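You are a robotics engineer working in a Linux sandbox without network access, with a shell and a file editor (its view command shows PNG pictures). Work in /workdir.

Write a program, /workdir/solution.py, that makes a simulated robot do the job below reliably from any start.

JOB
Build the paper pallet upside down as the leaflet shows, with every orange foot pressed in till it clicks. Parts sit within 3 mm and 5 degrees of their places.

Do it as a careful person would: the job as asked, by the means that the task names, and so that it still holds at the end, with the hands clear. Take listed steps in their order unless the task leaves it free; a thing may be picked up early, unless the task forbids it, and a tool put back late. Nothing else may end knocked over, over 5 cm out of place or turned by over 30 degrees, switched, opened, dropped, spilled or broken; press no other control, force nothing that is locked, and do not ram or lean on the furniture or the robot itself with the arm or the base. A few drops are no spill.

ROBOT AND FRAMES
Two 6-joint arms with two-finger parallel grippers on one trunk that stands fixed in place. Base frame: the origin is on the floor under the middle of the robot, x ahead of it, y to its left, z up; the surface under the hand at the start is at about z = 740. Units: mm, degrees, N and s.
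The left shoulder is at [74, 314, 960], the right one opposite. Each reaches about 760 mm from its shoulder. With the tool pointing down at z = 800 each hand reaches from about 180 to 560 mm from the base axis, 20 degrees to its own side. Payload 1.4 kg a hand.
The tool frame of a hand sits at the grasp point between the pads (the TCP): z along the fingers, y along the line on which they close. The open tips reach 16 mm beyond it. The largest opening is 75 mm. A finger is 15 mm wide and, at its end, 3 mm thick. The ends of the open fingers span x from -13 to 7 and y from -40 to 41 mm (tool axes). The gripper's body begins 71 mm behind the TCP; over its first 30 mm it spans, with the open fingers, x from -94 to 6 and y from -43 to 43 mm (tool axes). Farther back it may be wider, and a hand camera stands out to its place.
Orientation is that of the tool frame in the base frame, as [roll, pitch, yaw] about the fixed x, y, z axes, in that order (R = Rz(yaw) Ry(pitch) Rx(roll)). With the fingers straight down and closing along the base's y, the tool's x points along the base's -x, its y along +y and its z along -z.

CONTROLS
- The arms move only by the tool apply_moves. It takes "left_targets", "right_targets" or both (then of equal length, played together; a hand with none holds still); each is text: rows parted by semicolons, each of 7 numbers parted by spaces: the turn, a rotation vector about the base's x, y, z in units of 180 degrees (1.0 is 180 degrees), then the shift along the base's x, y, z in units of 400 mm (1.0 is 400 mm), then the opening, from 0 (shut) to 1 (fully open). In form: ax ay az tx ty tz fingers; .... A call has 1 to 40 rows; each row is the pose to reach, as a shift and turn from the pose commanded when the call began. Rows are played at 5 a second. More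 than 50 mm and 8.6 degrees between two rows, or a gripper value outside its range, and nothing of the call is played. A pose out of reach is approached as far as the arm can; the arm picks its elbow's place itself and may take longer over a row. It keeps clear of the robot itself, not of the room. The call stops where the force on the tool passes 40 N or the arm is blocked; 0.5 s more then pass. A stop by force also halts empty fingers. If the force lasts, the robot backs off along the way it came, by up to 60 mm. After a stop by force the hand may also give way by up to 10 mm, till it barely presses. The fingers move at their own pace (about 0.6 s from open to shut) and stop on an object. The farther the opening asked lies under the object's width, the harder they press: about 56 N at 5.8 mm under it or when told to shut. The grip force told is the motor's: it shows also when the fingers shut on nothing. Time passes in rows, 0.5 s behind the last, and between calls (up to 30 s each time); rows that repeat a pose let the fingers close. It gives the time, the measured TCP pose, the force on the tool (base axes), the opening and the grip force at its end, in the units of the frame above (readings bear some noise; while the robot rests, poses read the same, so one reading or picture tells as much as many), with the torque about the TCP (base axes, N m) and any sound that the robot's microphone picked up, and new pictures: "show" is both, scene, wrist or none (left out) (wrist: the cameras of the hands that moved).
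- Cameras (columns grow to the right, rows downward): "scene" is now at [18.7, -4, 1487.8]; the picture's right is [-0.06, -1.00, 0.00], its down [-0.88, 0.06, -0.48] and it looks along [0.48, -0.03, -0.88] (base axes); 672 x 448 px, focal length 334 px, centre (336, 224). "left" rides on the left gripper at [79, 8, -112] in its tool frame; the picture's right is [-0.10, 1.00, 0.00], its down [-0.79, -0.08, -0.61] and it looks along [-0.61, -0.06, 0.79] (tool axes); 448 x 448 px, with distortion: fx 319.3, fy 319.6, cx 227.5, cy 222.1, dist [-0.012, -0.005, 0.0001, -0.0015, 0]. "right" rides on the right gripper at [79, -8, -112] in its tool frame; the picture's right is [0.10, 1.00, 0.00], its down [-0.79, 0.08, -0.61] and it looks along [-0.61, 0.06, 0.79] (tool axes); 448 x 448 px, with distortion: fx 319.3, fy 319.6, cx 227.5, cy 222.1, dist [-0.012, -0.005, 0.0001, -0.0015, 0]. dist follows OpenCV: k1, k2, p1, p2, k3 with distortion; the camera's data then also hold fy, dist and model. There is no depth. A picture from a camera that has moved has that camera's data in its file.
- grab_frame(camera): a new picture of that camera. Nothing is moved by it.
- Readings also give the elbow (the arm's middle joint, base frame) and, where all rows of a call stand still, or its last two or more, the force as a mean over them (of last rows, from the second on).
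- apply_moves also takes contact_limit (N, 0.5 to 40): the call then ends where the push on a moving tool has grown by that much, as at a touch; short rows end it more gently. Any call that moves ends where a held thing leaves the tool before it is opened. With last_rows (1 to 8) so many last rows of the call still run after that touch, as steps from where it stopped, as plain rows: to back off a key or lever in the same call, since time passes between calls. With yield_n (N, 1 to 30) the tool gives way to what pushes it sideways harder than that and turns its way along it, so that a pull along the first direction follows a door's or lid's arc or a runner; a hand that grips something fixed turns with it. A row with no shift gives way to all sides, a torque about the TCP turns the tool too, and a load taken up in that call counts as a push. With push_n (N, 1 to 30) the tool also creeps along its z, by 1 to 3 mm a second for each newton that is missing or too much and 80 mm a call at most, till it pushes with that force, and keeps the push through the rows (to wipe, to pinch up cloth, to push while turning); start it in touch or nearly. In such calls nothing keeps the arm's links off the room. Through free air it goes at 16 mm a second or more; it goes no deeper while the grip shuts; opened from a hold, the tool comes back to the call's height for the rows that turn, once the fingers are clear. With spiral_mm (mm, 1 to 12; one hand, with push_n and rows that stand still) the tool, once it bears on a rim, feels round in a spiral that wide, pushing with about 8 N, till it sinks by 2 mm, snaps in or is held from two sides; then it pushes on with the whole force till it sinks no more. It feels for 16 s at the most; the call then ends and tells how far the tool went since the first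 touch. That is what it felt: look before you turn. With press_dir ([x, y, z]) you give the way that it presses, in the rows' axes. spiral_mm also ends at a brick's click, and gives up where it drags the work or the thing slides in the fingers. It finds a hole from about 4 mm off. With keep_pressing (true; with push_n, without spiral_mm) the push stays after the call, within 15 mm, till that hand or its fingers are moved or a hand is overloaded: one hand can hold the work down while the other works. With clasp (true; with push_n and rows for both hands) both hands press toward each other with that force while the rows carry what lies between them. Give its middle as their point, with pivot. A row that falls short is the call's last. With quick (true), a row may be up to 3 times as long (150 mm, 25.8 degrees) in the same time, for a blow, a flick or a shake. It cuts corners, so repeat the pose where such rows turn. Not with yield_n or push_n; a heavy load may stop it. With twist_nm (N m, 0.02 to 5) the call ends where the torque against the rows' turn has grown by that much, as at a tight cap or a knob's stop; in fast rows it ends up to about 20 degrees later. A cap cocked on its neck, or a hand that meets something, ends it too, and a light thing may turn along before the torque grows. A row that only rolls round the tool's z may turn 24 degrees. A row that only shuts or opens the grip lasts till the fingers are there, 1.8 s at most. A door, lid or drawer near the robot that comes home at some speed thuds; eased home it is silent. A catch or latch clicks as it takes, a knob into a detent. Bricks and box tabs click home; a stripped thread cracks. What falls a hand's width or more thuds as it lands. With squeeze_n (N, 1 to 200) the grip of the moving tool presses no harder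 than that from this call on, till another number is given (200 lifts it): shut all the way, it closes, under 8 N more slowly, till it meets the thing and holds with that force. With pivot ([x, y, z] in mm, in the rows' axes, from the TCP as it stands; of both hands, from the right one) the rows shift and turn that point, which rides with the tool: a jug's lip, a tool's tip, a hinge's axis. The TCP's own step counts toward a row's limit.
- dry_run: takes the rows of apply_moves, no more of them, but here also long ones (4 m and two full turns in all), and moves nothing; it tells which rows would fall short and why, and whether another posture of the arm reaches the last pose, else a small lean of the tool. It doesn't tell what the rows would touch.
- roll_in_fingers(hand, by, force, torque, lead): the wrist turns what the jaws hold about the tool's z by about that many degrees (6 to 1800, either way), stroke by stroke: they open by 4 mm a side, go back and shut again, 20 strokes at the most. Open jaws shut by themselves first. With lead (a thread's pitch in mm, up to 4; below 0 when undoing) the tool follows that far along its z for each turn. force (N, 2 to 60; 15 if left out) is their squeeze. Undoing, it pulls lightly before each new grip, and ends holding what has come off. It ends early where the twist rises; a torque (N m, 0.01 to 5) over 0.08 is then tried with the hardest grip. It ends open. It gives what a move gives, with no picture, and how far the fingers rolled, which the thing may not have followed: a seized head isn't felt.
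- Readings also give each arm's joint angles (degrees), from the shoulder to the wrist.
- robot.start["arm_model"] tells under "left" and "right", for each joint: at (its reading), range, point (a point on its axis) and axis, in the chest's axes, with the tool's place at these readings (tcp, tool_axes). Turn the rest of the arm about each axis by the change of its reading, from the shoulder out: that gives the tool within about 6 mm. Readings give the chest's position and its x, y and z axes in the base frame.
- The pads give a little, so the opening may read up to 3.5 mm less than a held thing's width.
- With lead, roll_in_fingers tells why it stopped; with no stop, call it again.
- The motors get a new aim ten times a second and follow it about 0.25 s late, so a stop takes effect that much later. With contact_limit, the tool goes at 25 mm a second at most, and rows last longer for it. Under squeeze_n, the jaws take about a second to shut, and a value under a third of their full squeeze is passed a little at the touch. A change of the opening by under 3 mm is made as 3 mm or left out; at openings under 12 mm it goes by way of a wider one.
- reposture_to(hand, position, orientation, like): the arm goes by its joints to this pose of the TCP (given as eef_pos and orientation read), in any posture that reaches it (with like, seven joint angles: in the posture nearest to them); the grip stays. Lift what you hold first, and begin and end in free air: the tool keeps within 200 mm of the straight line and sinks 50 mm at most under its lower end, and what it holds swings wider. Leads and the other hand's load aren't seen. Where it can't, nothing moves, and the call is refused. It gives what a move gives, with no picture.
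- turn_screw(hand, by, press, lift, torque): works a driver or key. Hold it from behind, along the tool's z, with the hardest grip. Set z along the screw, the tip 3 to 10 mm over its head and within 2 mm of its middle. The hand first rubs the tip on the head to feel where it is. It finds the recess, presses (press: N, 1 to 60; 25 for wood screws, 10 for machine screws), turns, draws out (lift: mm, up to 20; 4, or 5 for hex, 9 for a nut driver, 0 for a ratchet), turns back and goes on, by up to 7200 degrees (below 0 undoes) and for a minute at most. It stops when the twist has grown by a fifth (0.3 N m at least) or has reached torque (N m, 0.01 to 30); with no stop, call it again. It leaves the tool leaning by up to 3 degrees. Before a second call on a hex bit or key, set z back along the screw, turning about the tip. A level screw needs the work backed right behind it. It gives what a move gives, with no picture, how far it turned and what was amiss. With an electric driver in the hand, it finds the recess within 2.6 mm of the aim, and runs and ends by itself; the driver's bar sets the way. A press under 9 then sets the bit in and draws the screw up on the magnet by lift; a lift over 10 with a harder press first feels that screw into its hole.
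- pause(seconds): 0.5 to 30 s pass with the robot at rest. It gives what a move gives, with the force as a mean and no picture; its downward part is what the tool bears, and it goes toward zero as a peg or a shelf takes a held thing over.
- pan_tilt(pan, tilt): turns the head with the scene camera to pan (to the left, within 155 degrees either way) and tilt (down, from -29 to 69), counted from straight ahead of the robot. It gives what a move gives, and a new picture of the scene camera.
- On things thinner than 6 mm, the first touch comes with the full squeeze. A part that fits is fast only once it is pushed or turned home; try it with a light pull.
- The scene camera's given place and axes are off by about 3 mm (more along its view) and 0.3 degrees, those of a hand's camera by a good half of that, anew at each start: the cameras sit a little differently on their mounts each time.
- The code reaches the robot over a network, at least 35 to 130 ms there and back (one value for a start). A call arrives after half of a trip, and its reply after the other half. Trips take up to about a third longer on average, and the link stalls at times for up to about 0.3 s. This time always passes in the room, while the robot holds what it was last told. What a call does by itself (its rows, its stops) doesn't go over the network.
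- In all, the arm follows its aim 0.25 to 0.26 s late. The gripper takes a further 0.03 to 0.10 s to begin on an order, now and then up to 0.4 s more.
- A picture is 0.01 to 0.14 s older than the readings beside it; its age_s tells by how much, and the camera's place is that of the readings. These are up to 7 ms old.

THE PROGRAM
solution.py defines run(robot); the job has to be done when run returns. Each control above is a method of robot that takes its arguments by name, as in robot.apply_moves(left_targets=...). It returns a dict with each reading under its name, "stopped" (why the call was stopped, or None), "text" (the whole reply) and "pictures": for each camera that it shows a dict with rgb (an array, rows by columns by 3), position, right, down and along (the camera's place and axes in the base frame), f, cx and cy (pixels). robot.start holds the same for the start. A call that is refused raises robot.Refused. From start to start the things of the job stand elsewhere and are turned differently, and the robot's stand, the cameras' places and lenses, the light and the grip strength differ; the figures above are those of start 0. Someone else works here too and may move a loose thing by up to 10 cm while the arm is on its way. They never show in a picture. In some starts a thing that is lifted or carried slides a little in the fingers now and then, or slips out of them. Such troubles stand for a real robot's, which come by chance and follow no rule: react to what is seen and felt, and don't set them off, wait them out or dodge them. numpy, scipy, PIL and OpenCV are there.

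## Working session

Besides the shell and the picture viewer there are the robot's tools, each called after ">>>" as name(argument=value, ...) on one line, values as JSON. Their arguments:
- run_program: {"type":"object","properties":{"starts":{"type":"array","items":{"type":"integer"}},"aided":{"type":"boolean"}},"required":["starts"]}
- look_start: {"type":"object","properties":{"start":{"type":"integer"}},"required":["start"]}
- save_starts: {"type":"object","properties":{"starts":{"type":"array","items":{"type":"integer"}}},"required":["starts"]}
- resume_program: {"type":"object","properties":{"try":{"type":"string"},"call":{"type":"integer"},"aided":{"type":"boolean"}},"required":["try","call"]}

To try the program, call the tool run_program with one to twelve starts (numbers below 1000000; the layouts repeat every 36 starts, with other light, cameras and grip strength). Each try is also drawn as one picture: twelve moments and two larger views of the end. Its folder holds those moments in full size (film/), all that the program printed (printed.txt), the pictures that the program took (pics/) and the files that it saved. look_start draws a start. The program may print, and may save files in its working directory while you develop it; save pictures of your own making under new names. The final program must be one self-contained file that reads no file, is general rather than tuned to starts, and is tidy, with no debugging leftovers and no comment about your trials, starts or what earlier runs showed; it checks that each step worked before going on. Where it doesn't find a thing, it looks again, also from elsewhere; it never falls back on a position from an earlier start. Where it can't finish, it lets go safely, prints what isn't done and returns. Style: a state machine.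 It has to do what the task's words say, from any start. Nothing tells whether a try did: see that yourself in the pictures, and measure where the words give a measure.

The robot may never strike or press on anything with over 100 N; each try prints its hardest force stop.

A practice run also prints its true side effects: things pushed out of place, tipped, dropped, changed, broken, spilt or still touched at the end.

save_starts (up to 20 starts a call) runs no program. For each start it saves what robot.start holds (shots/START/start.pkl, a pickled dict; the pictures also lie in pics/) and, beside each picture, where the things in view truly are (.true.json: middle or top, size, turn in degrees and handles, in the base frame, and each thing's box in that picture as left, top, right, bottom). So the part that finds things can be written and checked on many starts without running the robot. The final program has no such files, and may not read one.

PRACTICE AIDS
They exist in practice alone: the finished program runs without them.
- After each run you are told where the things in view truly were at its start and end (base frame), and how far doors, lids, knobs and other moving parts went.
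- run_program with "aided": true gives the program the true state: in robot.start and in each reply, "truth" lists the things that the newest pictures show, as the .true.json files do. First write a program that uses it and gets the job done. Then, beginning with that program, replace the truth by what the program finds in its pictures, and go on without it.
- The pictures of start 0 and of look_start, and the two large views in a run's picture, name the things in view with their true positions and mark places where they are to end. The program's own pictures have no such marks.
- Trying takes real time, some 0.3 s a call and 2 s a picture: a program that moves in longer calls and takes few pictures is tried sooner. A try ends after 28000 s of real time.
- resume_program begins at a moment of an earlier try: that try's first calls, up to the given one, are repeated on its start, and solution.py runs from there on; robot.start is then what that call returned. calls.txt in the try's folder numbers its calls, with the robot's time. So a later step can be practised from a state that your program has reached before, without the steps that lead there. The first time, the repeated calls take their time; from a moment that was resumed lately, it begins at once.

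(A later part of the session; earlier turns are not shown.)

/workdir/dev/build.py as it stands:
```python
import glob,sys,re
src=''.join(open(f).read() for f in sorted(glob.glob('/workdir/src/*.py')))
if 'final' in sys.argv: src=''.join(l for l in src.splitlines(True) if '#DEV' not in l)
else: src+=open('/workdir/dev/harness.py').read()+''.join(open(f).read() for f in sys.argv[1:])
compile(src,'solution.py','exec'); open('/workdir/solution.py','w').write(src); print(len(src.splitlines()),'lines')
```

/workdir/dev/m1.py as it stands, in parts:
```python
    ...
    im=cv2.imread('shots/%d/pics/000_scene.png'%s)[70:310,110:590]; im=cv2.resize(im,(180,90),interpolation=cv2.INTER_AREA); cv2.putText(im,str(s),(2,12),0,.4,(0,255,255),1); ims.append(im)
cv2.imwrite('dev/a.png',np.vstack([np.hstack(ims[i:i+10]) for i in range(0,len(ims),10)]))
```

>>> run_program(starts=[396,397,398,399,400,401,402,403,404,405,406,407])

```text
start 396: the program ran to its end; ended at 1080 s after 581 calls; force stops 0; side effects: none; picture: runs/053_start396/film.png
truly, at the start (base frame, mm): pallet deck middle [468.0, -40.0, 750.0], turned -93.0 degrees; pallet core middle [314.0, 221.0, 770.0], turned 81.0 degrees; pallet core middle [288.0, 304.0, 770.0], turned 159.0 degrees; pallet core middle [381.0, 388.0, 770.0], turned 161.0 degrees; pallet core middle [370.0, 298.0, 770.0], turned -54.0 degrees; pallet core middle [478.0, 524.0, 770.0], turned -45.0 degrees; pallet core middle [548.0, 346.0, 770.0], turned -180.0 degrees; pallet runner middle [432.0, -293.0, 748.0], turned -90.0 degrees; pallet runner middle [464.0, -391.0, 748.0], turned -89.0 degrees; pallet foot middle [514.0, 221.0, 781.0], turned -81.0 degrees; pallet foot middle [764.0, 263.0, 761.0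], turned -40.0 degrees; pallet foot middle [448.0, 383.0, 761.0], turned 170.0 degrees; pallet foot middle [587.0, 256.0, 761.0], turned -177.0 degrees; pallet foot middle [764.0, 421.0, 761.0], turned 126.0 degrees
truly, at the end (base frame, mm): pallet deck middle [462.0, -35.0, 750.0], turned -91.0 degrees; pallet core middle [568.0, -197.0, 780.0], turned 119.0 degrees; pallet core middle [572.0, -38.0, 780.0], turned 172.0 degrees; pallet core middle [575.0, 123.0, 780.0], turned -92.0 degrees; pallet runner middle [458.0, -195.0, 812.0], turned -91.0 degrees; pallet runner middle [463.0, -35.0, 812.0], turned -91.0 degrees; pallet runner middle [466.0, 124.0, 812.0], turned 89.0 degrees; pallet foot middle [356.0, 128.0, 791.0], turned -105.0 degrees; pallet foot middle [572.0, -37.0, 791.0], turned 17.0 degrees; pallet foot middle [957.0, 367.0, 756.0], turned -84.0 degrees; pallet foot middle [349.0, -192.0, 791.0], turned 132.0 degrees; pallet foot middle [569.0, -197.0, 791.0], turned -10.0 degrees; pallet foot middle [352.0, -32.0, 791.0], turned 109.0 degrees
Trouble: a foot is not where it was let go
Trouble: a foot lies otherwise than planned
Not done: 1 of the foot parts not in place, 1 feet not clicked in

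start 397: the program ran to its end; ended at 1105 s after 563 calls; force stops 0; side effects: none; picture: runs/053_start397/film.png
truly, at the start (base frame, mm): pallet deck middle [467.0, 18.0, 750.0], turned -91.0 degrees; pallet core middle [509.0, 267.0, 770.0], turned -13.0 degrees; pallet core middle [396.0, 374.0, 770.0], turned -68.0 degrees; pallet core middle [325.0, 287.0, 770.0], turned -48.0 degrees; pallet core middle [599.0, 298.0, 770.0], turned -91.0 degrees; pallet core middle [815.0, 311.0, 770.0], turned 147.0 degrees; pallet core middle [679.0, 232.0, 770.0], turned -147.0 degrees; pallet runner middle [474.0, -246.0, 748.0], turned -91.0 degrees; pallet runner middle [523.0, -344.0, 748.0], turned -84.0 degrees; pallet runner middle [487.0, -495.0, 748.0], turned 74.0 degrees; pallet foot middle [671.0, 154.0, 761.0], turned 49.0 degrees; pallet foot middle [504.0, 479.0, 761.0], turned 1.0 degrees; pallet foot middle [565.0, 360.0, 761.0], turned -97.0 degrees; pallet foot middle [380.0, 557.0, 761.0], turned 64.0 degrees; pallet foot middle [686.0, 312.0, 761.0], turned 134.0 degrees; pallet foot middle [691.0, 516.0, 761.0], turned -7.0 degrees
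truly, at the end (base frame, mm): pallet deck middle [467.0, 18.0, 750.0], turned -92.0 degrees; pallet core middle [573.0, -144.0, 780.0], turned -174.0 degrees; pallet core middle [578.0, 15.0, 780.0], turned -168.0 degrees; pallet runner middle [468.0, 17.0, 812.0], turned -92.0 degrees; pallet runner middle [463.0, -142.0, 812.0], turned -92.0 degrees; pallet runner middle [471.0, 177.0, 812.0], turned 88.0 degrees; pallet foot middle [577.0, 15.0, 791.0], turned -17.0 degrees; pallet foot middle [358.0, 21.0, 791.0], turned 80.0 degrees; pallet foot middle [362.0, 181.0, 791.0], turned 66.0 degrees; pallet foot middle [582.0, 175.0, 791.0], turned -126.0 degrees; pallet foot middle [353.0, -139.0, 791.0], turned 76.0 degrees; pallet foot middle [573.0, -145.0, 791.0], turned 41.0 degrees
The pallet is built, and all six feet clicked.

start 398: the program ran to its end; ended at 957 s after 516 calls; force stops 0; side effects: none; picture: runs/053_start398/film.png
truly, at the start (base frame, mm): pallet deck middle [458.0, 64.0, 750.0], turned -93.0 degrees; pallet core middle [341.0, 575.0, 770.0], turned -90.0 degrees; pallet core middle [352.0, 416.0, 770.0], turned 63.0 degrees; pallet core middle [327.0, 498.0, 770.0], turned -100.0 degrees; pallet core middle [521.0, 352.0, 770.0], turned 73.0 degrees; pallet core middle [595.0, 578.0, 770.0], turned -139.0 degrees; pallet core middle [637.0, 493.0, 770.0], turned 175.0 degrees; pallet runner middle [470.0, -196.0, 748.0], turned -88.0 degrees; pallet runner middle [540.0, -280.0, 748.0], turned -89.0 degrees; pallet runner middle [479.0, -461.0, 748.0], turned -106.0 degrees; pallet foot middle [300.0, 331.0, 761.0], turned 173.0 degrees; pallet foot middle [410.0, 416.0, 761.0], turned -166.0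 degrees; pallet foot middle [663.0, 376.0, 761.0], turned 135.0 degrees; pallet foot middle [440.0, 589.0, 761.0], turned -24.0 degrees; pallet foot middle [659.0, 262.0, 761.0], turned -132.0 degrees; pallet foot middle [517.0, 455.0, 761.0], turned -141.0 degrees
truly, at the end (base frame, mm): pallet deck middle [458.0, 65.0, 750.0], turned -93.0 degrees; pallet core middle [567.0, 59.0, 780.0], turned 169.0 degrees; pallet core middle [558.0, -101.0, 780.0], turned 107.0 degrees; pallet runner middle [466.0, 226.0, 812.0], turned -93.0 degrees; pallet runner middle [448.0, -95.0, 812.0], turned -93.0 degrees; pallet runner middle [457.0, 65.0, 812.0], turned -93.0 degrees; pallet foot middle [357.0, 231.0, 791.0], turned 160.0 degrees; pallet foot middle [567.0, 59.0, 791.0], turned 95.0 degrees; pallet foot middle [558.0, -101.0, 791.0], turned 146.0 degrees; pallet foot middle [339.0, -88.0, 791.0], turned 135.0 degrees; pallet foot middle [348.0, 72.0, 791.0], turned 140.0 degrees; pallet foot middle [577.0, 219.0, 791.0], turned 103.0 degrees
Trouble: a core is gone from before the fingers
The pallet is built, and all six feet clicked.

start 399: the program ran to its end; ended at 909 s after 487 calls; force stops 0; side effects: none; picture: runs/053_start399/film.png
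truly, at the start (base frame, mm): pallet deck middle [443.0, 127.0, 750.0], turned -94.0 degrees; pallet core middle [315.0, 396.0, 770.0], turned 161.0 degrees; pallet core middle [318.0, 526.0, 770.0], turned -128.0 degrees; pallet core middle [526.0, 554.0, 770.0], turned 146.0 degrees; pallet core middle [408.0, 672.0, 770.0], turned 113.0 degrees; pallet core middle [570.0, 676.0, 770.0], turned -161.0 degrees; pallet core middle [428.0, 434.0, 770.0], turned 5.0 degrees; pallet runner middle [467.0, -142.0, 748.0], turned -90.0 degrees; pallet runner middle [508.0, -239.0, 748.0], turned -89.0 degrees; pallet runner middle [583.0, -360.0, 748.0], turned 84.0 degrees; pallet foot middle [537.0, 396.0, 761.0], turned 10.0 degrees; pallet foot middle [536.0, 468.0, 781.0], turned -90.0 degrees; pallet foot middle [701.0, 404.0, 761.0], turned -94.0 degrees; pallet foot middle [402.0, 548.0, 761.0], turned 149.0 degrees; pallet foot middle [681.0, 558.0, 761.0], turned 42.0 degrees; pallet foot middle [608.0, 474.0, 781.0], turned -110.0 degrees
truly, at the end (base frame, mm): pallet deck middle [443.0, 127.0, 750.0], turned -94.0 degrees; pallet core middle [345.0, 295.0, 780.0], turned 140.0 degrees; pallet core middle [542.0, -39.0, 780.0], turned 130.0 degrees; pallet runner middle [455.0, 288.0, 812.0], turned -94.0 degrees; pallet runner middle [432.0, -32.0, 812.0], turned -94.0 degrees; pallet runner middle [444.0, 128.0, 812.0], turned 86.0 degrees; pallet foot middle [334.0, 135.0, 791.0], turned 101.0 degrees; pallet foot middle [564.0, 279.0, 791.0], turned -98.0 degrees; pallet foot middle [542.0, -40.0, 791.0], turned 160.0 degrees; pallet foot middle [553.0, 120.0, 791.0], turned 117.0 degrees; pallet foot middle [345.0, 295.0, 791.0], turned 166.0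 degrees; pallet foot middle [322.0, -24.0, 791.0], turned -165.0 degrees
Trouble: a core is not where it was
Trouble: a foot lies otherwise than planned
The pallet is built, and all six feet clicked.

start 400: the program ran to its end; ended at 1076 s after 565 calls; force stops 0; side effects: none; picture: runs/053_start400/film.png
truly, at the start (base frame, mm): pallet deck middle [490.0, -21.0, 750.0], turned -87.0 degrees; pallet core middle [317.0, 262.0, 770.0], turned 2.0 degrees; pallet core middle [521.0, 419.0, 770.0], turned 166.0 degrees; pallet core middle [372.0, 466.0, 770.0], turned -87.0 degrees; pallet core middle [412.0, 246.0, 770.0], turned -101.0 degrees; pallet core middle [698.0, 474.0, 770.0], turned 58.0 degrees; pallet runner middle [523.0, -280.0, 748.0], turned -89.0 degrees; pallet runner middle [488.0, -405.0, 748.0], turned 97.0 degrees; pallet runner middle [441.0, -558.0, 748.0], turned -80.0 degrees; pallet foot middle [500.0, 330.0, 761.0], turned 70.0 degrees; pallet foot middle [385.0, 364.0, 761.0], turned 51.0 degrees; pallet foot middle [686.0, 262.0, 761.0], turned -56.0 degrees; pallet foot middle [553.0, 240.0, 761.0], turned 2.0 degrees; pallet foot middle [666.0, 158.0, 761.0], turned 178.0 degrees; pallet foot middle [485.0, 501.0, 761.0], turned -162.0 degrees
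truly, at the end (base frame, mm): pallet deck middle [453.0, -26.0, 750.0], turned -87.0 degrees; pallet core middle [334.0, 129.0, 780.0], turned -22.0 degrees; pallet core middle [353.0, -191.0, 780.0], turned 33.0 degrees; pallet core middle [344.0, -31.0, 780.0], turned -142.0 degrees; pallet runner middle [444.0, 134.0, 812.0], turned -87.0 degrees; pallet runner middle [454.0, -26.0, 812.0], turned 93.0 degrees; pallet runner middle [462.0, -186.0, 812.0], turned -87.0 degrees; pallet foot middle [344.0, -32.0, 791.0], turned 167.0 degrees; pallet foot middle [555.0, 140.0, 791.0], turned -117.0 degrees; pallet foot middle [563.0, -20.0, 791.0], turned -170.0 degrees; pallet foot middle [335.0, 128.0, 791.0], turned 111.0 degrees; pallet foot middle [572.0, -180.0, 791.0], turned 157.0 degrees; pallet foot middle [352.0, -191.0, 791.0], turned 74.0 degrees
The pallet is built, and all six feet clicked.

start 401: the program ran to its end; ended at 944 s after 508 calls; force stops 0; side effects: none; picture: runs/053_start401/film.png
truly, at the start (base frame, mm): pallet deck middle [363.0, -90.0, 750.0], turned -88.0 degrees; pallet core middle [309.0, 296.0, 770.0], turned -168.0 degrees; pallet core middle [211.0, 273.0, 770.0], turned -22.0 degrees; pallet core middle [481.0, 168.0, 770.0], turned 169.0 degrees; pallet core middle [237.0, 203.0, 770.0], turned 94.0 degrees; pallet core middle [383.0, 201.0, 770.0], turned -2.0 degrees; pallet core middle [243.0, 352.0, 770.0], turned 85.0 degrees; pallet runner middle [401.0, -346.0, 748.0], turned -87.0 degrees; pallet runner middle [382.0, -449.0, 748.0], turned -88.0 degrees; pallet runner middle [480.0, -574.0, 748.0], turned 100.0 degrees; pallet foot middle [571.0, 43.0, 761.0], turned -172.0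 degrees; pallet foot middle [544.0, 313.0, 761.0], turned -8.0 degrees; pallet foot middle [444.0, 302.0, 761.0], turned 59.0 degrees; pallet foot middle [546.0, 208.0, 761.0], turned 159.0 degrees; pallet foot middle [359.0, 467.0, 761.0], turned 103.0 degrees; pallet foot middle [487.0, 417.0, 761.0], turned -20.0 degrees
truly, at the end (base frame, mm): pallet deck middle [363.0, -89.0, 750.0], turned -88.0 degrees; pallet core middle [249.0, 67.0, 780.0], turned 177.0 degrees; pallet core middle [258.0, -253.0, 780.0], turned -59.0 degrees; pallet core middle [469.0, 74.0, 780.0], turned 145.0 degrees; pallet core middle [254.0, -93.0, 780.0], turned -48.0 degrees; pallet core middle [473.0, -87.0, 780.0], turned -45.0 degrees; pallet runner middle [363.0, -90.0, 812.0], turned -88.0 degrees; pallet runner middle [360.0, 70.0, 812.0], turned -88.0 degrees; pallet runner middle [368.0, -250.0, 812.0], turned 92.0 degrees; pallet foot middle [478.0, -246.0, 791.0], turned 129.0 degrees; pallet foot middle [469.0, 74.0, 791.0], turned 145.0 degrees; pallet foot middle [253.0, -93.0, 791.0], turned 64.0 degrees; pallet foot middle [258.0, -253.0, 791.0], turned -98.0 degrees; pallet foot middle [249.0, 67.0, 791.0], turned 102.0 degrees; pallet foot middle [473.0, -86.0, 791.0], turned 174.0 degrees
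The pallet is built, and all six feet clicked.

start 402: the program ran to its end; ended at 1058 s after 556 calls; force stops 0; side effects: none; picture: runs/053_start402/film.png
truly, at the start (base frame, mm): pallet deck middle [395.0, -41.0, 750.0], turned -88.0 degrees; pallet core middle [275.0, 246.0, 770.0], turned -22.0 degrees; pallet core middle [332.0, 405.0, 770.0], turned -172.0 degrees; pallet core middle [342.0, 514.0, 770.0], turned 121.0 degrees; pallet core middle [594.0, 46.0, 770.0], turned 95.0 degrees; pallet core middle [446.0, 451.0, 770.0], turned -96.0 degrees; pallet core middle [542.0, 434.0, 770.0], turned 37.0 degrees; pallet runner middle [413.0, -300.0, 748.0], turned -89.0 degrees; pallet runner middle [450.0, -422.0, 748.0], turned -90.0 degrees; pallet runner middle [384.0, -558.0, 748.0], turned 102.0 degrees; pallet foot middle [369.0, 208.0, 761.0], turned -103.0 degrees; pallet foot middle [508.0, 307.0, 761.0], turned -144.0 degrees; pallet foot middle [411.0, 313.0, 761.0], turned -89.0 degrees; pallet foot middle [256.0, 364.0, 761.0], turned 21.0 degrees; pallet foot middle [604.0, 260.0, 761.0], turned 134.0 degrees; pallet foot middle [638.0, 387.0, 761.0], turned -58.0 degrees
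truly, at the end (base frame, mm): pallet deck middle [396.0, -41.0, 750.0], turned -88.0 degrees; pallet core middle [279.0, 115.0, 780.0], turned 82.0 degrees; pallet core middle [286.0, -45.0, 780.0], turned 108.0 degrees; pallet core middle [499.0, 124.0, 780.0], turned 61.0 degrees; pallet core middle [293.0, -206.0, 780.0], turned -177.0 degrees; pallet runner middle [396.0, -40.0, 812.0], turned -88.0 degrees; pallet runner middle [402.0, -200.0, 812.0], turned -87.0 degrees; pallet runner middle [389.0, 120.0, 812.0], turned 92.0 degrees; pallet foot middle [505.0, -36.0, 791.0], turned 153.0 degrees; pallet foot middle [286.0, -45.0, 791.0], turned 31.0 degrees; pallet foot middle [279.0, 114.0, 791.0], turned 86.0 degrees; pallet foot middle [499.0, 124.0, 791.0], turned 171.0 degrees; pallet foot middle [292.0, -205.0, 791.0], turned 10.0 degrees; pallet foot middle [512.0, -196.0, 791.0], turned 170.0 degrees
Trouble: the right arm stopped: stopped in row 6 (right hand): the held thing left the tool; the commanded pose is now the measured one
Trouble: the left arm stopped: stopped in row 8 (left hand): the held thing left the tool; the commanded pose is now the measured one
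Trouble: the left arm stopped: stopped in row 7 (left hand): the held thing left the tool; the commanded pose is now the measured one
The pallet is built, and all six feet clicked.

start 403: the program ran to its end; ended at 911 s after 487 calls; force stops 0; side effects: none; picture: runs/053_start403/film.png
truly, at the start (base frame, mm): pallet deck middle [434.0, -90.0, 750.0], turned -88.0 degrees; pallet core middle [310.0, 292.0, 770.0], turned -27.0 degrees; pallet core middle [389.0, 330.0, 770.0], turned -112.0 degrees; pallet core middle [326.0, 440.0, 770.0], turned -24.0 degrees; pallet core middle [444.0, 156.0, 770.0], turned 97.0 degrees; pallet core middle [434.0, 254.0, 770.0], turned -80.0 degrees; pallet core middle [326.0, 162.0, 770.0], turned -158.0 degrees; pallet runner middle [471.0, -347.0, 748.0], turned -87.0 degrees; pallet runner middle [502.0, -434.0, 748.0], turned -89.0 degrees; pallet runner middle [449.0, -536.0, 748.0], turned -94.0 degrees; pallet foot middle [648.0, 198.0, 761.0], turned -85.0 degrees; pallet foot middle [530.0, 280.0, 781.0], turned -98.0 degrees; pallet foot middle [438.0, 441.0, 761.0], turned -126.0 degrees; pallet foot middle [559.0, 196.0, 761.0], turned 45.0 degrees; pallet foot middle [536.0, 399.0, 761.0], turned -82.0 degrees; pallet foot middle [660.0, 421.0, 761.0], turned 115.0 degrees
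truly, at the end (base frame, mm): pallet deck middle [434.0, -89.0, 750.0], turned -88.0 degrees; pallet core middle [320.0, 68.0, 780.0], turned -6.0 degrees; pallet core middle [325.0, -92.0, 780.0], turned -138.0 degrees; pallet core middle [329.0, -252.0, 780.0], turned -53.0 degrees; pallet core middle [540.0, 75.0, 780.0], turned -135.0 degrees; pallet runner middle [435.0, -89.0, 812.0], turned -89.0 degrees; pallet runner middle [439.0, -249.0, 812.0], turned -88.0 degrees; pallet runner middle [430.0, 72.0, 812.0], turned -88.0 degrees; pallet foot middle [324.0, -92.0, 791.0], turned 124.0 degrees; pallet foot middle [320.0, 68.0, 791.0], turned -124.0 degrees; pallet foot middle [549.0, -246.0, 791.0], turned 30.0 degrees; pallet foot middle [329.0, -252.0, 791.0], turned -151.0 degrees; pallet foot middle [540.0, 74.0, 791.0], turned 167.0 degrees; pallet foot middle [544.0, -86.0, 791.0], turned 109.0 degrees
Trouble: the right arm stopped: stopped in row 5 (right hand): the held thing left the tool; the commanded pose is now the measured one
The pallet is built, and all six feet clicked.

start 404: the program ran to its end; ended at 1420 s after 710 calls; force stops 0; side effects: none; picture: runs/053_start404/film.png
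truly, at the start (base frame, mm): pallet deck middle [525.0, -30.0, 750.0], turned -90.0 degrees; pallet core middle [336.0, 51.0, 770.0], turned -86.0 degrees; pallet core middle [375.0, 307.0, 770.0], turned 69.0 degrees; pallet core middle [420.0, 474.0, 770.0], turned 155.0 degrees; pallet core middle [704.0, 220.0, 770.0], turned -68.0 degrees; pallet core middle [352.0, 464.0, 770.0], turned -177.0 degrees; pallet core middle [486.0, 234.0, 770.0], turned -28.0 degrees; pallet runner middle [485.0, -293.0, 748.0], turned -93.0 degrees; pallet runner middle [535.0, -388.0, 748.0], turned -85.0 degrees; pallet foot middle [463.0, 391.0, 761.0], turned 101.0 degrees; pallet foot middle [569.0, 370.0, 761.0], turned 26.0 degrees; pallet foot middle [572.0, 238.0, 761.0], turned 136.0 degrees; pallet foot middle [731.0, 102.0, 761.0], turned 179.0 degrees; pallet foot middle [707.0, 313.0, 761.0], turned -20.0 degrees; pallet foot middle [721.0, 434.0, 761.0], turned 65.0 degrees
truly, at the end (base frame, mm): pallet deck middle [485.0, -34.0, 750.0], turned -90.0 degrees; pallet core middle [375.0, -193.0, 780.0], turned -106.0 degrees; pallet core middle [596.0, -194.0, 780.0], turned -6.0 degrees; pallet core middle [375.0, -34.0, 780.0], turned -171.0 degrees; pallet runner middle [485.0, -34.0, 812.0], turned -90.0 degrees; pallet runner middle [486.0, 126.0, 812.0], turned -90.0 degrees; pallet runner middle [486.0, -193.0, 812.0], turned 90.0 degrees; pallet foot middle [375.0, -34.0, 791.0], turned -179.0 degrees; pallet foot middle [375.0, -194.0, 791.0], turned 48.0 degrees; pallet foot middle [375.0, 126.0, 791.0], turned 92.0 degrees; pallet foot middle [595.0, -34.0, 793.0], turned 84.0 degrees; pallet foot middle [595.0, -194.0, 791.0], turned 77.0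 degrees; pallet foot middle [595.0, 126.0, 791.0], turned -58.0 degrees
Trouble: the left arm stopped: stopped in row 21 (left hand): the held thing left the tool; the commanded pose is now the measured one
The pallet is built, and all six feet clicked.

start 405: the program ran to its end; ended at 915 s after 495 calls; force stops 0; side effects: none; picture: runs/053_start405/film.png
truly, at the start (base frame, mm): pallet deck middle [375.0, -30.0, 750.0], turned -90.0 degrees; pallet core middle [273.0, 387.0, 770.0], turned -78.0 degrees; pallet core middle [203.0, 464.0, 770.0], turned -5.0 degrees; pallet core middle [590.0, 475.0, 770.0], turned -36.0 degrees; pallet core middle [210.0, 252.0, 770.0], turned 171.0 degrees; pallet core middle [421.0, 329.0, 770.0], turned -117.0 degrees; pallet core middle [586.0, 216.0, 770.0], turned 74.0 degrees; pallet runner middle [391.0, -289.0, 748.0], turned -86.0 degrees; pallet runner middle [371.0, -388.0, 748.0], turned -91.0 degrees; pallet foot middle [293.0, 520.0, 761.0], turned -2.0 degrees; pallet foot middle [363.0, 439.0, 761.0], turned 118.0 degrees; pallet foot middle [328.0, 285.0, 761.0], turned -6.0 degrees; pallet foot middle [461.0, 223.0, 761.0], turned -123.0 degrees; pallet foot middle [654.0, 364.0, 761.0], turned 11.0 degrees; pallet foot middle [530.0, 364.0, 761.0], turned 65.0 degrees
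truly, at the end (base frame, mm): pallet deck middle [375.0, -30.0, 750.0], turned -90.0 degrees; pallet core middle [266.0, 130.0, 780.0], turned -89.0 degrees; pallet core middle [486.0, 131.0, 780.0], turned -123.0 degrees; pallet core middle [265.0, -29.0, 780.0], turned -158.0 degrees; pallet core middle [265.0, -190.0, 780.0], turned 17.0 degrees; pallet runner middle [376.0, 130.0, 812.0], turned -90.0 degrees; pallet runner middle [376.0, -29.0, 812.0], turned -90.0 degrees; pallet runner middle [375.0, -190.0, 812.0], turned -90.0 degrees; pallet foot middle [265.0, -190.0, 791.0], turned 106.0 degrees; pallet foot middle [485.0, -190.0, 791.0], turned -19.0 degrees; pallet foot middle [485.0, 130.0, 791.0], turned -65.0 degrees; pallet foot middle [265.0, -30.0, 791.0], turned 111.0 degrees; pallet foot middle [485.0, -30.0, 791.0], turned -159.0 degrees; pallet foot middle [265.0, 130.0, 791.0], turned 106.0 degrees
Trouble: a core is gone from before the fingers
Trouble: the right arm stopped: stopped in row 7 (right hand): the held thing left the tool; the commanded pose is now the measured one
The pallet is built, and all six feet clicked.

start 406: the program ran to its end; ended at 961 s after 506 calls; force stops 0; side effects: none; picture: runs/053_start406/film.png
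truly, at the start (base frame, mm): pallet deck middle [504.0, 17.0, 750.0], turned -90.0 degrees; pallet core middle [577.0, 345.0, 770.0], turned -130.0 degrees; pallet core middle [303.0, 178.0, 770.0], turned -177.0 degrees; pallet core middle [349.0, 444.0, 770.0], turned -23.0 degrees; pallet core middle [362.0, 356.0, 770.0], turned 12.0 degrees; pallet core middle [784.0, 305.0, 770.0], turned -1.0 degrees; pallet core middle [351.0, 539.0, 770.0], turned 95.0 degrees; pallet runner middle [475.0, -241.0, 748.0], turned -86.0 degrees; pallet runner middle [517.0, -341.0, 748.0], turned -91.0 degrees; pallet runner middle [436.0, -437.0, 748.0], turned -94.0 degrees; pallet foot middle [565.0, 432.0, 761.0], turned 123.0 degrees; pallet foot middle [438.0, 489.0, 761.0], turned -124.0 degrees; pallet foot middle [723.0, 503.0, 761.0], turned 44.0 degrees; pallet foot middle [638.0, 279.0, 761.0], turned 70.0 degrees; pallet foot middle [546.0, 561.0, 761.0], turned 126.0 degrees; pallet foot middle [465.0, 325.0, 761.0], turned -178.0 degrees
truly, at the end (base frame, mm): pallet deck middle [480.0, 32.0, 750.0], turned -93.0 degrees; pallet core middle [590.0, 27.0, 780.0], turned -168.0 degrees; pallet core middle [582.0, -133.0, 780.0], turned -29.0 degrees; pallet runner middle [480.0, 32.0, 812.0], turned -93.0 degrees; pallet runner middle [488.0, 192.0, 812.0], turned -93.0 degrees; pallet runner middle [472.0, -127.0, 812.0], turned -93.0 degrees; pallet foot middle [581.0, -133.0, 791.0], turned 105.0 degrees; pallet foot middle [361.0, -122.0, 791.0], turned 106.0 degrees; pallet foot middle [589.0, 26.0, 791.0], turned 110.0 degrees; pallet foot middle [370.0, 38.0, 791.0], turned -97.0 degrees; pallet foot middle [378.0, 198.0, 791.0], turned -165.0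 degrees; pallet foot middle [598.0, 186.0, 791.0], turned 134.0 degrees
Trouble: a core is not where it was
The pallet is built, and all six feet clicked.

start 407: the program ran to its end; ended at 847 s after 452 calls; force stops 0; side effects: none; picture: runs/053_start407/film.png
truly, at the start (base frame, mm): pallet deck middle [408.0, -40.0, 750.0], turned -88.0 degrees; pallet core middle [331.0, 402.0, 770.0], turned -96.0 degrees; pallet core middle [495.0, 264.0, 770.0], turned 115.0 degrees; pallet core middle [302.0, 474.0, 770.0], turned 49.0 degrees; pallet core middle [348.0, 213.0, 770.0], turned -41.0 degrees; pallet core middle [261.0, 367.0, 770.0], turned -125.0 degrees; pallet core middle [276.0, 280.0, 770.0], turned -91.0 degrees; pallet runner middle [431.0, -299.0, 748.0], turned -88.0 degrees; pallet runner middle [418.0, -384.0, 748.0], turned -90.0 degrees; pallet foot middle [376.0, 294.0, 761.0], turned -170.0 degrees; pallet foot middle [548.0, 483.0, 761.0], turned 38.0 degrees; pallet foot middle [427.0, 431.0, 761.0], turned -107.0 degrees; pallet foot middle [580.0, 243.0, 761.0], turned -9.0 degrees; pallet foot middle [563.0, 373.0, 761.0], turned 46.0 degrees; pallet foot middle [641.0, 385.0, 761.0], turned -116.0 degrees
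truly, at the end (base frame, mm): pallet deck middle [408.0, -40.0, 750.0], turned -88.0 degrees; pallet core middle [298.0, -44.0, 780.0], turned -135.0 degrees; pallet core middle [512.0, 125.0, 780.0], turned 98.0 degrees; pallet core middle [292.0, 116.0, 780.0], turned -24.0 degrees; pallet core middle [303.0, -204.0, 780.0], turned -20.0 degrees; pallet runner middle [402.0, 120.0, 812.0], turned -88.0 degrees; pallet runner middle [408.0, -40.0, 812.0], turned -88.0 degrees; pallet runner middle [413.0, -200.0, 812.0], turned 92.0 degrees; pallet foot middle [512.0, 124.0, 791.0], turned 138.0 degrees; pallet foot middle [292.0, 116.0, 791.0], turned 52.0 degrees; pallet foot middle [518.0, -36.0, 791.0], turned 130.0 degrees; pallet foot middle [298.0, -44.0, 791.0], turned 114.0 degrees; pallet foot middle [303.0, -204.0, 791.0], turned 151.0 degrees; pallet foot middle [523.0, -196.0, 791.0], turned 124.0 degrees
The pallet is built, and all six feet clicked.
```

View /workdir/runs/053_start396/film.png

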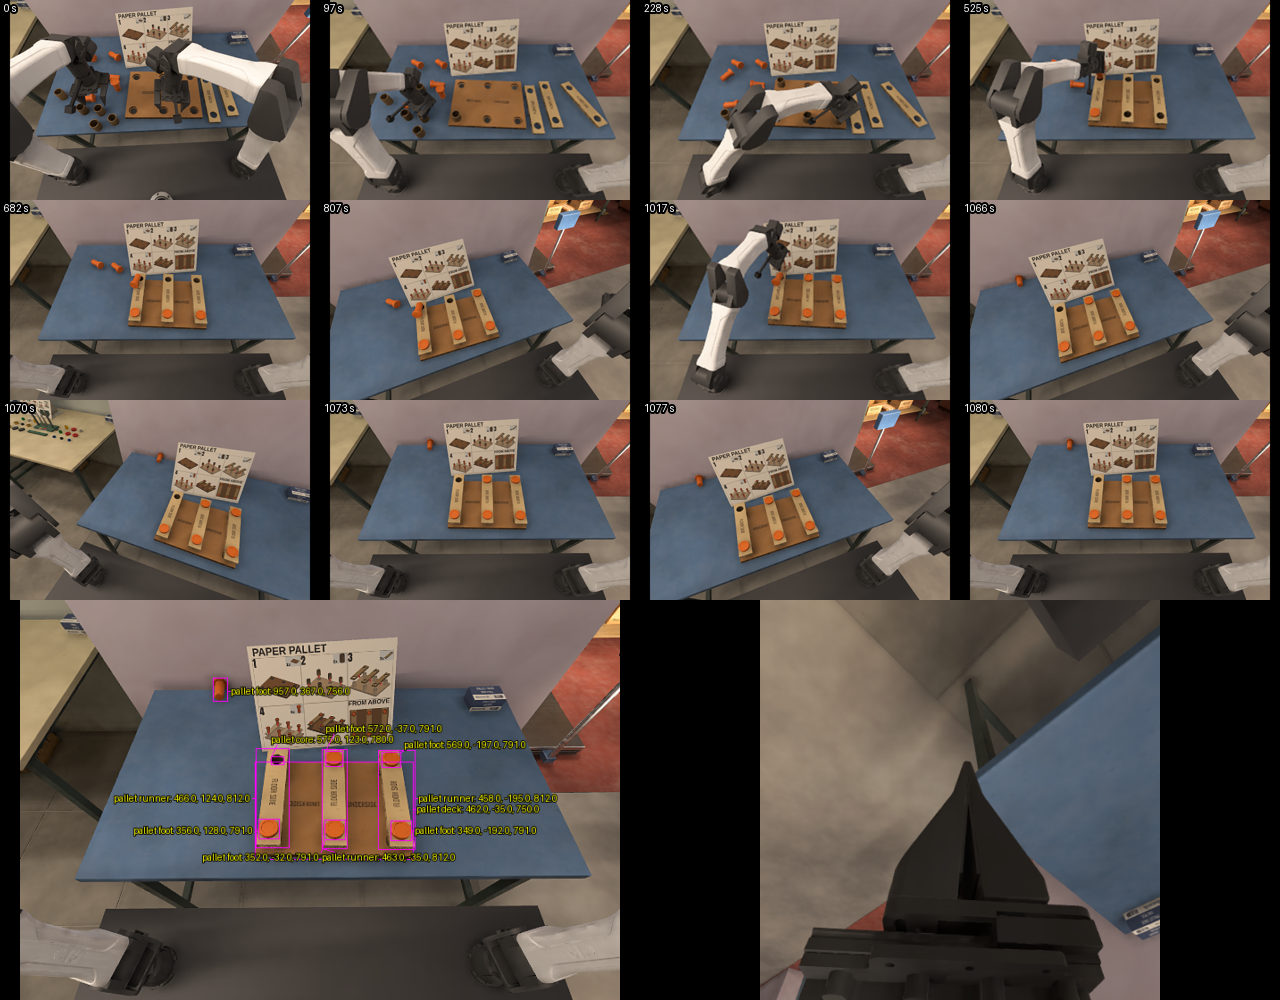

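```bash
cd /workdir; ls runs/053_start404 runs/053_start404/pics | head -12; head -3 runs/053_start404/calls.txt | cut -c1-250; grep -n -i "snap\|click\|heard" runs/053_start404/calls.txt | cut -c1-250 | head; cat runs/053_start404/printed.txt
```

```text
runs/053_start404:
calls.txt
film
film.png
pics
printed.txt
solution.py

runs/053_start404/pics:
000_left.json
000_left.png
000_right.json
1 2.2 s apply_moves
2 6.2 s apply_moves
3 7.3 s pan_tilt
Trouble: the left arm stopped: stopped in row 21 (left hand): the held thing left the tool; the commanded pose is now the measured one
The pallet is built, and all six feet clicked.
```

```bash
cd /workdir; python dev/build.py
```

```text
2638 lines
```

>>> run_program(starts=[396,404], aided=true)

```text
start 396: the program ran to its end; ended at 992 s after 524 calls; force stops 0; side effects: none; picture: runs/054_start396/film.png
truly, at the start (base frame, mm): pallet deck middle [468.0, -40.0, 750.0], turned -93.0 degrees; pallet core middle [314.0, 221.0, 770.0], turned 81.0 degrees; pallet core middle [288.0, 304.0, 770.0], turned 159.0 degrees; pallet core middle [381.0, 388.0, 770.0], turned 161.0 degrees; pallet core middle [370.0, 298.0, 770.0], turned -54.0 degrees; pallet core middle [478.0, 524.0, 770.0], turned -45.0 degrees; pallet core middle [548.0, 346.0, 770.0], turned -180.0 degrees; pallet runner middle [432.0, -293.0, 748.0], turned -90.0 degrees; pallet runner middle [464.0, -391.0, 748.0], turned -89.0 degrees; pallet foot middle [514.0, 221.0, 781.0], turned -81.0 degrees; pallet foot middle [764.0, 263.0, 761.0], turned -40.0 degrees; pallet foot middle [448.0, 383.0, 761.0], turned 170.0 degrees; pallet foot middle [587.0, 256.0, 761.0], turned -177.0 degrees; pallet foot middle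 [764.0, 421.0, 761.0], turned 126.0 degrees
truly, at the end (base frame, mm): pallet deck middle [468.0, -39.0, 750.0], turned -93.0 degrees; pallet core middle [578.0, -44.0, 780.0], turned 168.0 degrees; pallet runner middle [461.0, -199.0, 812.0], turned -93.0 degrees; pallet runner middle [469.0, -39.0, 812.0], turned -93.0 degrees; pallet runner middle [477.0, 121.0, 812.0], turned 87.0 degrees; pallet foot middle [366.0, 126.0, 791.0], turned -105.0 degrees; pallet foot middle [571.0, -204.0, 791.0], turned -9.0 degrees; pallet foot middle [586.0, 116.0, 791.0], turned -163.0 degrees; pallet foot middle [351.0, -194.0, 791.0], turned 95.0 degrees; pallet foot middle [578.0, -44.0, 791.0], turned 11.0 degrees; pallet foot middle [358.0, -34.0, 791.0], turned 85.0 degrees
Trouble: the left arm stopped: stopped in row 6 (left hand): the held thing left the tool; the commanded pose is now the measured one
The pallet is built, and all six feet clicked.
calls 524 robot s 991.9 real s 506 cpu 40

start 404: the program ran to its end; ended at 1354 s after 693 calls; force stops 0; side effects: none; picture: runs/054_start404/film.png
truly, at the start (base frame, mm): pallet deck middle [525.0, -30.0, 750.0], turned -90.0 degrees; pallet core middle [336.0, 51.0, 770.0], turned -86.0 degrees; pallet core middle [375.0, 307.0, 770.0], turned 69.0 degrees; pallet core middle [420.0, 474.0, 770.0], turned 155.0 degrees; pallet core middle [704.0, 220.0, 770.0], turned -68.0 degrees; pallet core middle [352.0, 464.0, 770.0], turned -177.0 degrees; pallet core middle [486.0, 234.0, 770.0], turned -28.0 degrees; pallet runner middle [485.0, -293.0, 748.0], turned -93.0 degrees; pallet runner middle [535.0, -388.0, 748.0], turned -85.0 degrees; pallet foot middle [463.0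, 391.0, 761.0], turned 101.0 degrees; pallet foot middle [569.0, 370.0, 761.0], turned 26.0 degrees; pallet foot middle [572.0, 238.0, 761.0], turned 136.0 degrees; pallet foot middle [731.0, 102.0, 761.0], turned 179.0 degrees; pallet foot middle [707.0, 313.0, 761.0], turned -20.0 degrees; pallet foot middle [721.0, 434.0, 761.0], turned 65.0 degrees
truly, at the end (base frame, mm): pallet deck middle [488.0, -35.0, 750.0], turned -90.0 degrees; pallet core middle [378.0, -195.0, 780.0], turned -107.0 degrees; pallet core middle [379.0, 125.0, 780.0], turned -141.0 degrees; pallet core middle [379.0, -35.0, 780.0], turned 131.0 degrees; pallet core middle [599.0, -195.0, 780.0], turned -76.0 degrees; pallet runner middle [489.0, -35.0, 812.0], turned -90.0 degrees; pallet runner middle [489.0, 124.0, 812.0], turned -90.0 degrees; pallet runner middle [489.0, -195.0, 812.0], turned 90.0 degrees; pallet foot middle [598.0, 125.0, 791.0], turned 150.0 degrees; pallet foot middle [378.0, -196.0, 791.0], turned 44.0 degrees; pallet foot middle [598.0, -35.0, 791.0], turned -153.0 degrees; pallet foot middle [378.0, -36.0, 791.0], turned -32.0 degrees; pallet foot middle [598.0, -195.0, 791.0], turned 171.0 degrees; pallet foot middle [378.0, 124.0, 791.0], turned 148.0 degrees
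Trouble: the right arm stopped: stopped in row 22 (right hand): the held thing left the tool; the commanded pose is now the measured one
The pallet is built, and all six feet clicked.
calls 693 robot s 1353.6 real s 704 cpu 79
```

```bash
cd /workdir; ls runs/053_start404/pics/*.png | sed 's/.*\///' | sort -n | tail -24 | tr '\n' ' '; echo; tail -150 runs/053_start404/calls.txt | awk '{printf "%s:%s:%s ",$1,$2,substr($4,1,1)}'; echo; cat runs/053_start404/pics/$(ls runs/053_start404/pics | grep json | sort -n | tail -2 | head -1); grep -h "CALL.*heard" runs/05[24]_*/log.txt | sed 's/.*heard/heard/' | sort | uniq -c | sort -rn | head -12 | cut -c1-220
```

```text
640_left.png 642_left.png 646_scene.png 648_left.png 650_left.png 656_left.png 658_left.png 660_left.png 664_scene.png 666_right.png 668_right.png 674_right.png 676_right.png 678_right.png 680_right.png 684_right.png 686_scene.png 688_left.png 699_left.png 709_right.png 721_right.png 733_right.png 742_right.png 751_scene.png 
561:1152.2:a 562:1152.2:g 563:1159.5:a 564:1159.6:g 565:1162.6:a 566:1162.7:g 567:1164.4:a 568:1166.8:a 569:1173.4:a 570:1173.5:g 571:1179.3:a 572:1179.4:g 573:1181.3:a 574:1181.4:g 575:1183.6:a 576:1186.2:a 577:1188.2:a 578:1188.3:g 579:1191.7:a 580:1191.8:g 581:1194.5:a 582:1194.6:g 583:1197.1:a 584:1197.2:g 585:1198.7:a 586:1201.1:a 587:1203.5:a 588:1203.6:g 589:1209.5:a 590:1209.6:g 591:1215.8:a 592:1215.8:g 593:1217.9:a 594:1218.0:g 595:1220.0:a 596:1222.6:a 597:1224.6:a 598:1224.7:g 599:1229.9:a 600:1230.0:g 601:1232.9:a 602:1233.0:g 603:1234.6:a 604:1237.0:a 605:1241.4:a 606:1241.5:g 607:1246.2:a 608:1246.3:g 609:1248.2:a 610:1248.2:g 611:1250.4:a 612:1251.8:a 613:1253.4:a 614:1256.0:a 615:1258.0:a 616:1258.0:g 617:1264.8:a 618:1264.9:g 619:1267.6:a 620:1267.7:g 621:1269.4:a 622:1271.8:a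 623:1278.4:a 624:1278.5:g 625:1285.1:a 626:1285.1:g 627:1287.2:a 628:1287.3:g 629:1289.7:a 630:1291.1:a 631:1292.7:a 632:1295.5:a 633:1297.5:a 634:1297.5:g 635:1300.9:a 636:1301.0:g 637:1303.9:a 638:1304.0:g 639:1305.7:a 640:1305.8:g 641:1307.3:a 642:1308.9:a 643:1311.5:a 644:1311.5:g 645:1318.1:a 646:1318.2:g 647:1324.3:a 648:1324.4:g 649:1325.9:a 650:1327.3:a 651:1328.2:a 652:1329.7:a 653:1331.2:a 654:1332.4:a 655:1333.4:a 656:1334.6:a 657:1336.4:a 658:1339.5:a 659:1339.5:g 660:1341.1:a 661:1342.5:a 662:1344.0:a 663:1345.0:a 664:1346.2:a 665:1347.1:a 666:1348.9:a 667:1353.8:a 668:1360.2:a 669:1360.2:g 670:1362.0:a 671:1363.6:a 672:1364.6:a 673:1366.0:a 674:1367.5:a 675:1368.7:a 676:1369.7:a 677:1370.8:a 678:1372.3:a 679:1374.6:a 680:1377.5:a 681:1377.5:g 682:1379.1:a 683:1380.7:a 684:1381.7:a 685:1382.9:a 686:1384.5:a 687:1385.5:a 688:1386.4:a 689:1387.8:a 690:1389.6:a 691:1392.8:a 692:1392.9:g 693:1394.4:a 694:1395.8:a 695:1397.4:a 696:1398.6:a 697:1399.6:a 698:1401.0:a 699:1402.8:a 700:1406.0:a 701:1406.1:g 702:1407.7:a 703:1409.1:a 704:1410.7:a 705:1411.7:a 706:1412.7:a 707:1413.7:a 708:1415.5:a 709:1419.9:a 710:1420.0:g 
{"position": [287.8, -236.5, 991.6], "right": [-0.41, 0.9119, 0.0207], "down": [0.5902, 0.248, 0.7682], "along": [0.6954, 0.3272, -0.6399], "f": 319.3, "cx": 227.5, "cy": 222.1, "fy": 319.6, "dist": [-0.012, -0.005, 0.0001, -0.0015, 0], "model": "radial", "age_s": 0.049}     84 heard': 'snap'}
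```

```bash
cd /workdir; cat > dev/x6.py <<'EOF'
def run(robot):
    print('heard', robot.start.get('heard'), 'time', robot.start.get('time'))
    for t in robot.grab_frame(camera='scene')['truth']:
        if 'foot' in t['name'] or 'runner' in t['name']: print(t['name'], t['centre'], t['tilt'])
EOF
cp dev/x6.py solution.py; ls runs/053_start396/pics/*.png | sed 's/.*\///;s/.png//' | sort -n | awk -F_ '{printf "%s%s ",$1,substr($2,1,1)}' | cut -c500-2000; cat > dev/sh.py <<'EOF'
# contact sheet of recorded pictures: sh.py RUN cols size n n n ...
import sys,glob,cv2,numpy as np
run,cols,size=sys.argv[1],int(sys.argv[2]),int(sys.argv[3]); ims=[]
for n in sys.argv[4:]:
    f=glob.glob('%s/pics/%03d_*.png'%(run,int(n)))[0]; im=cv2.imread(f)
    if im.shape[1]>448: im=im[0:400,100:500]
    im=cv2.resize(im,(size,size),interpolation=cv2.INTER_AREA); cv2.putText(im,n,(4,18),0,.6,(0,255,255),2); ims.append(im)
ims+=[ims[0]*0]*(-len(ims)%cols)
cv2.imwrite('dev/a.png',np.vstack([np.hstack(ims[i:i+cols]) for i in range(0,len(ims),cols)]))
EOF
```

```text
 271l 273l 275l 278l 280l 284l 286s 288l 290l 294l 296l 298l 300l 303l 305l 309l 311l 313s 315l 317l 323l 325l 327l 330l 332l 334l 338l 340s 342l 344l 348l 350l 352l 357s 359l 361l 365l 367l 369l 371l 373l 378l 380s 382l 384l 389s 391l 393l 397l 399l 401l 405s 407l 409l 415l 417l 419l 421l 425s 427r 429r 433r 435r 437r 439r 443r 445s 447l 449l 452s 453s 454s 455s 456s 457s 458s 460l 462l 467s 469l 471l 475l 477l 479l 481l 485s 487r 489r 493r 495r 497r 499r 501r 503r 507r 509s 511l 520l 534r 544r 555r 564r 575l 587l 597l 605s 606s 607s 608s 609s 610s 611s 612s 613s 614s 615s 616s 617s 618s 619s 620s 621s 622s 623s 624s 
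```

>>> resume_program(try="053_start404", call=646, aided=true)

```text
start 404: the program ran to its end; ended at 1318 s after 1 calls; force stops 0; side effects: none; picture: runs/055_start404/film.png
truly, at the start (base frame, mm): pallet deck middle [525.0, -30.0, 750.0], turned -90.0 degrees; pallet core middle [336.0, 51.0, 770.0], turned -86.0 degrees; pallet core middle [375.0, 307.0, 770.0], turned 69.0 degrees; pallet core middle [420.0, 474.0, 770.0], turned 155.0 degrees; pallet core middle [704.0, 220.0, 770.0], turned -68.0 degrees; pallet core middle [352.0, 464.0, 770.0], turned -177.0 degrees; pallet core middle [486.0, 234.0, 770.0], turned -28.0 degrees; pallet runner middle [485.0, -293.0, 748.0], turned -93.0 degrees; pallet runner middle [535.0, -388.0, 748.0], turned -85.0 degrees; pallet foot middle [463.0, 391.0, 761.0], turned 101.0 degrees; pallet foot middle [569.0, 370.0, 761.0], turned 26.0 degrees; pallet foot middle [572.0, 238.0, 761.0], turned 136.0 degrees; pallet foot middle [731.0, 102.0, 761.0], turned 179.0 degrees; pallet foot middle [707.0, 313.0, 761.0], turned -20.0 degrees; pallet foot middle [721.0, 434.0, 761.0], turned 65.0 degrees
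truly, at the end (base frame, mm): pallet deck middle [492.0, -32.0, 750.0], turned -89.0 degrees; pallet core middle [381.0, 128.0, 780.0], turned 39.0 degrees; pallet core middle [604.0, -191.0, 780.0], turned -6.0 degrees; pallet core middle [602.0, -31.0, 780.0], turned -108.0 degrees; pallet core middle [382.0, -32.0, 780.0], turned -171.0 degrees; pallet core middle [600.0, 129.0, 780.0], turned -2.0 degrees; pallet runner middle [492.0, -31.0, 812.0], turned -90.0 degrees; pallet runner middle [490.0, 128.0, 812.0], turned -89.0 degrees; pallet runner middle [494.0, -191.0, 812.0], turned 90.0 degrees; pallet foot middle [381.0, -33.0, 793.0], turned 169.0 degrees; pallet foot middle [384.0, -192.0, 791.0], turned 49.0 degrees; pallet foot middle [381.0, 127.0, 791.0], turned 93.0 degrees; pallet foot middle [602.0, -31.0, 793.0], turned 83.0 degrees; pallet foot middle [603.0, -191.0, 793.0], turned 78.0 degrees; pallet foot middle [600.0, 129.0, 793.0], turned -57.0 degrees
heard None time 1318.2
pallet runner [492.0, -31.0, 812.0] 0
pallet runner [490.0, 128.0, 812.0] 0
pallet runner [494.0, -191.0, 812.0] 0
pallet foot [381.0, -33.0, 793.0] 0
pallet foot [384.0, -192.0, 791.0] 0
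pallet foot [381.0, 127.0, 791.0] 0
pallet foot [602.0, -31.0, 793.0] 0
pallet foot [603.0, -191.0, 793.0] 0
pallet foot [600.0, 129.0, 793.0] 0
```

```bash
cd /workdir; for d in runs/0[2-5]*/; do [ -f $d/log.txt ] && grep -q "== report" $d/log.txt && echo "$(grep -o "heard': '[^']*" $d/log.txt | grep -o snap | wc -l)"; done | sort | uniq -c; grep -h -o "heard': '[^']*" runs/0[2-5]*/log.txt | sort | uniq -c; grep -A70 -m1 "== press" runs/054_start404/log.txt | grep -v "look\|match\|==" | cut -c1-130 | head -70; grep -n "snap" runs/054_start404/log.txt | head -3 | cut -c1-100; python dev/sh.py runs/053_start404 3 330 688 699 709 721 733 742
```

```text
     18 0
      2 1
      1 2
      1 4
      4 5
    108 6
    680 heard': 'snap
      2 heard': 'thud
      2 heard': 'thud, thud
      1 heard': 'thud, thud, thud
632    approach [ 0.4 -1.3 -3.1]
634    force 12 [ 1.   0.6 12.9] [-10.3   5.9  -2.6]
635    force 16 [-3.8  1.4 16.1] [-10.6   6.1  -3.9]
636    CALL apply_moves {} {'heard': 'snap'}
636    force 20 [-3.5  0.6 21. ] [-10.7   6.2  -5. ]
638 PRESSED [598.5 124.9 791. ] True ['snap']
642    approach [-2.8 -1.2 -2.7]
644    again [-0.1 -0.3 -0.1]
646    force 12 [ 0.1 -0.5 14. ] [-5.7  4.2 -2.1]
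647    force 16 [-0.4 -0.3 17.6] [-5.7  4.3 -2.4]
648    CALL apply_moves {} {'heard': 'snap'}
648    force 20 [-0.7  0.9 22.6] [-5.8  4.2 -2.6]
650 PRESSED [378.5 124.9 791. ] True ['snap', 'snap']
655    approach [-2.1 -1.3 -6.6]
657    again [0.3 0.4 3.7]
659    force 12 [ 0.8  0.3 16.1] [-2.7 -2.2 -5.3]
660    CALL apply_moves {} {'heard': 'snap'}
660    force 16 [-0.9  0.  20.1] [-3.  -2.6 -5.9]
662 PRESSED [598.5 -35.1 791. ] True ['snap', 'snap', 'snap']
666    approach [-2.9 -1.3 -2.7]
668    again [-1.2 -0.2 -1.3]
670    force 12 [-1.1 -1.4 13.5] [-2.9 -3.5 -0.6]
671    force 16 [-0.7 -1.1 18.5] [-3.1 -3.6 -1. ]
672    CALL apply_moves {} {'heard': 'snap'}
672    force 20 [ 0.5 -0.4 23. ] [-4.  -4.3 -2.3]
674 PRESSED [378.5 -35.1 791. ] True ['snap', 'snap', 'snap', 'snap']
678    approach [-0.7 -1.6 -1.6]
680    force 12 [ 3.7 -0.2 16.3] [-4.6  1.6 -2.3]
681    CALL apply_moves {} {'heard': 'snap'}
681    force 16 [ 1.   0.8 19.3] [-6.5  0.6 -3.5]
683 PRESSED [ 598.6 -195.1  791. ] True ['snap', 'snap', 'snap', 'snap', 'snap']
687    approach [-0.6 -0.7 -2.1]
689    CALL apply_moves {} {'heard': 'snap'}
689    force 12 [ 1.4 -0.6 17.9] [-6.4 -1.7  0.1]
691 PRESSED [ 378.6 -195.1  791. ] True ['snap', 'snap', 'snap', 'snap', 'snap', 'snap']
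693 deck 1.5845856636785811 1.0
693    world [488.0, -35.0, 750.0] -90.0 [1.7 0.5] missing [0, 0, 0] bad []
961:636    CALL apply_moves {} {'heard': 'snap'}
963:638 PRESSED [598.5 124.9 791. ] True ['snap']
971:648    CALL apply_moves {} {'heard': 'snap'}
```

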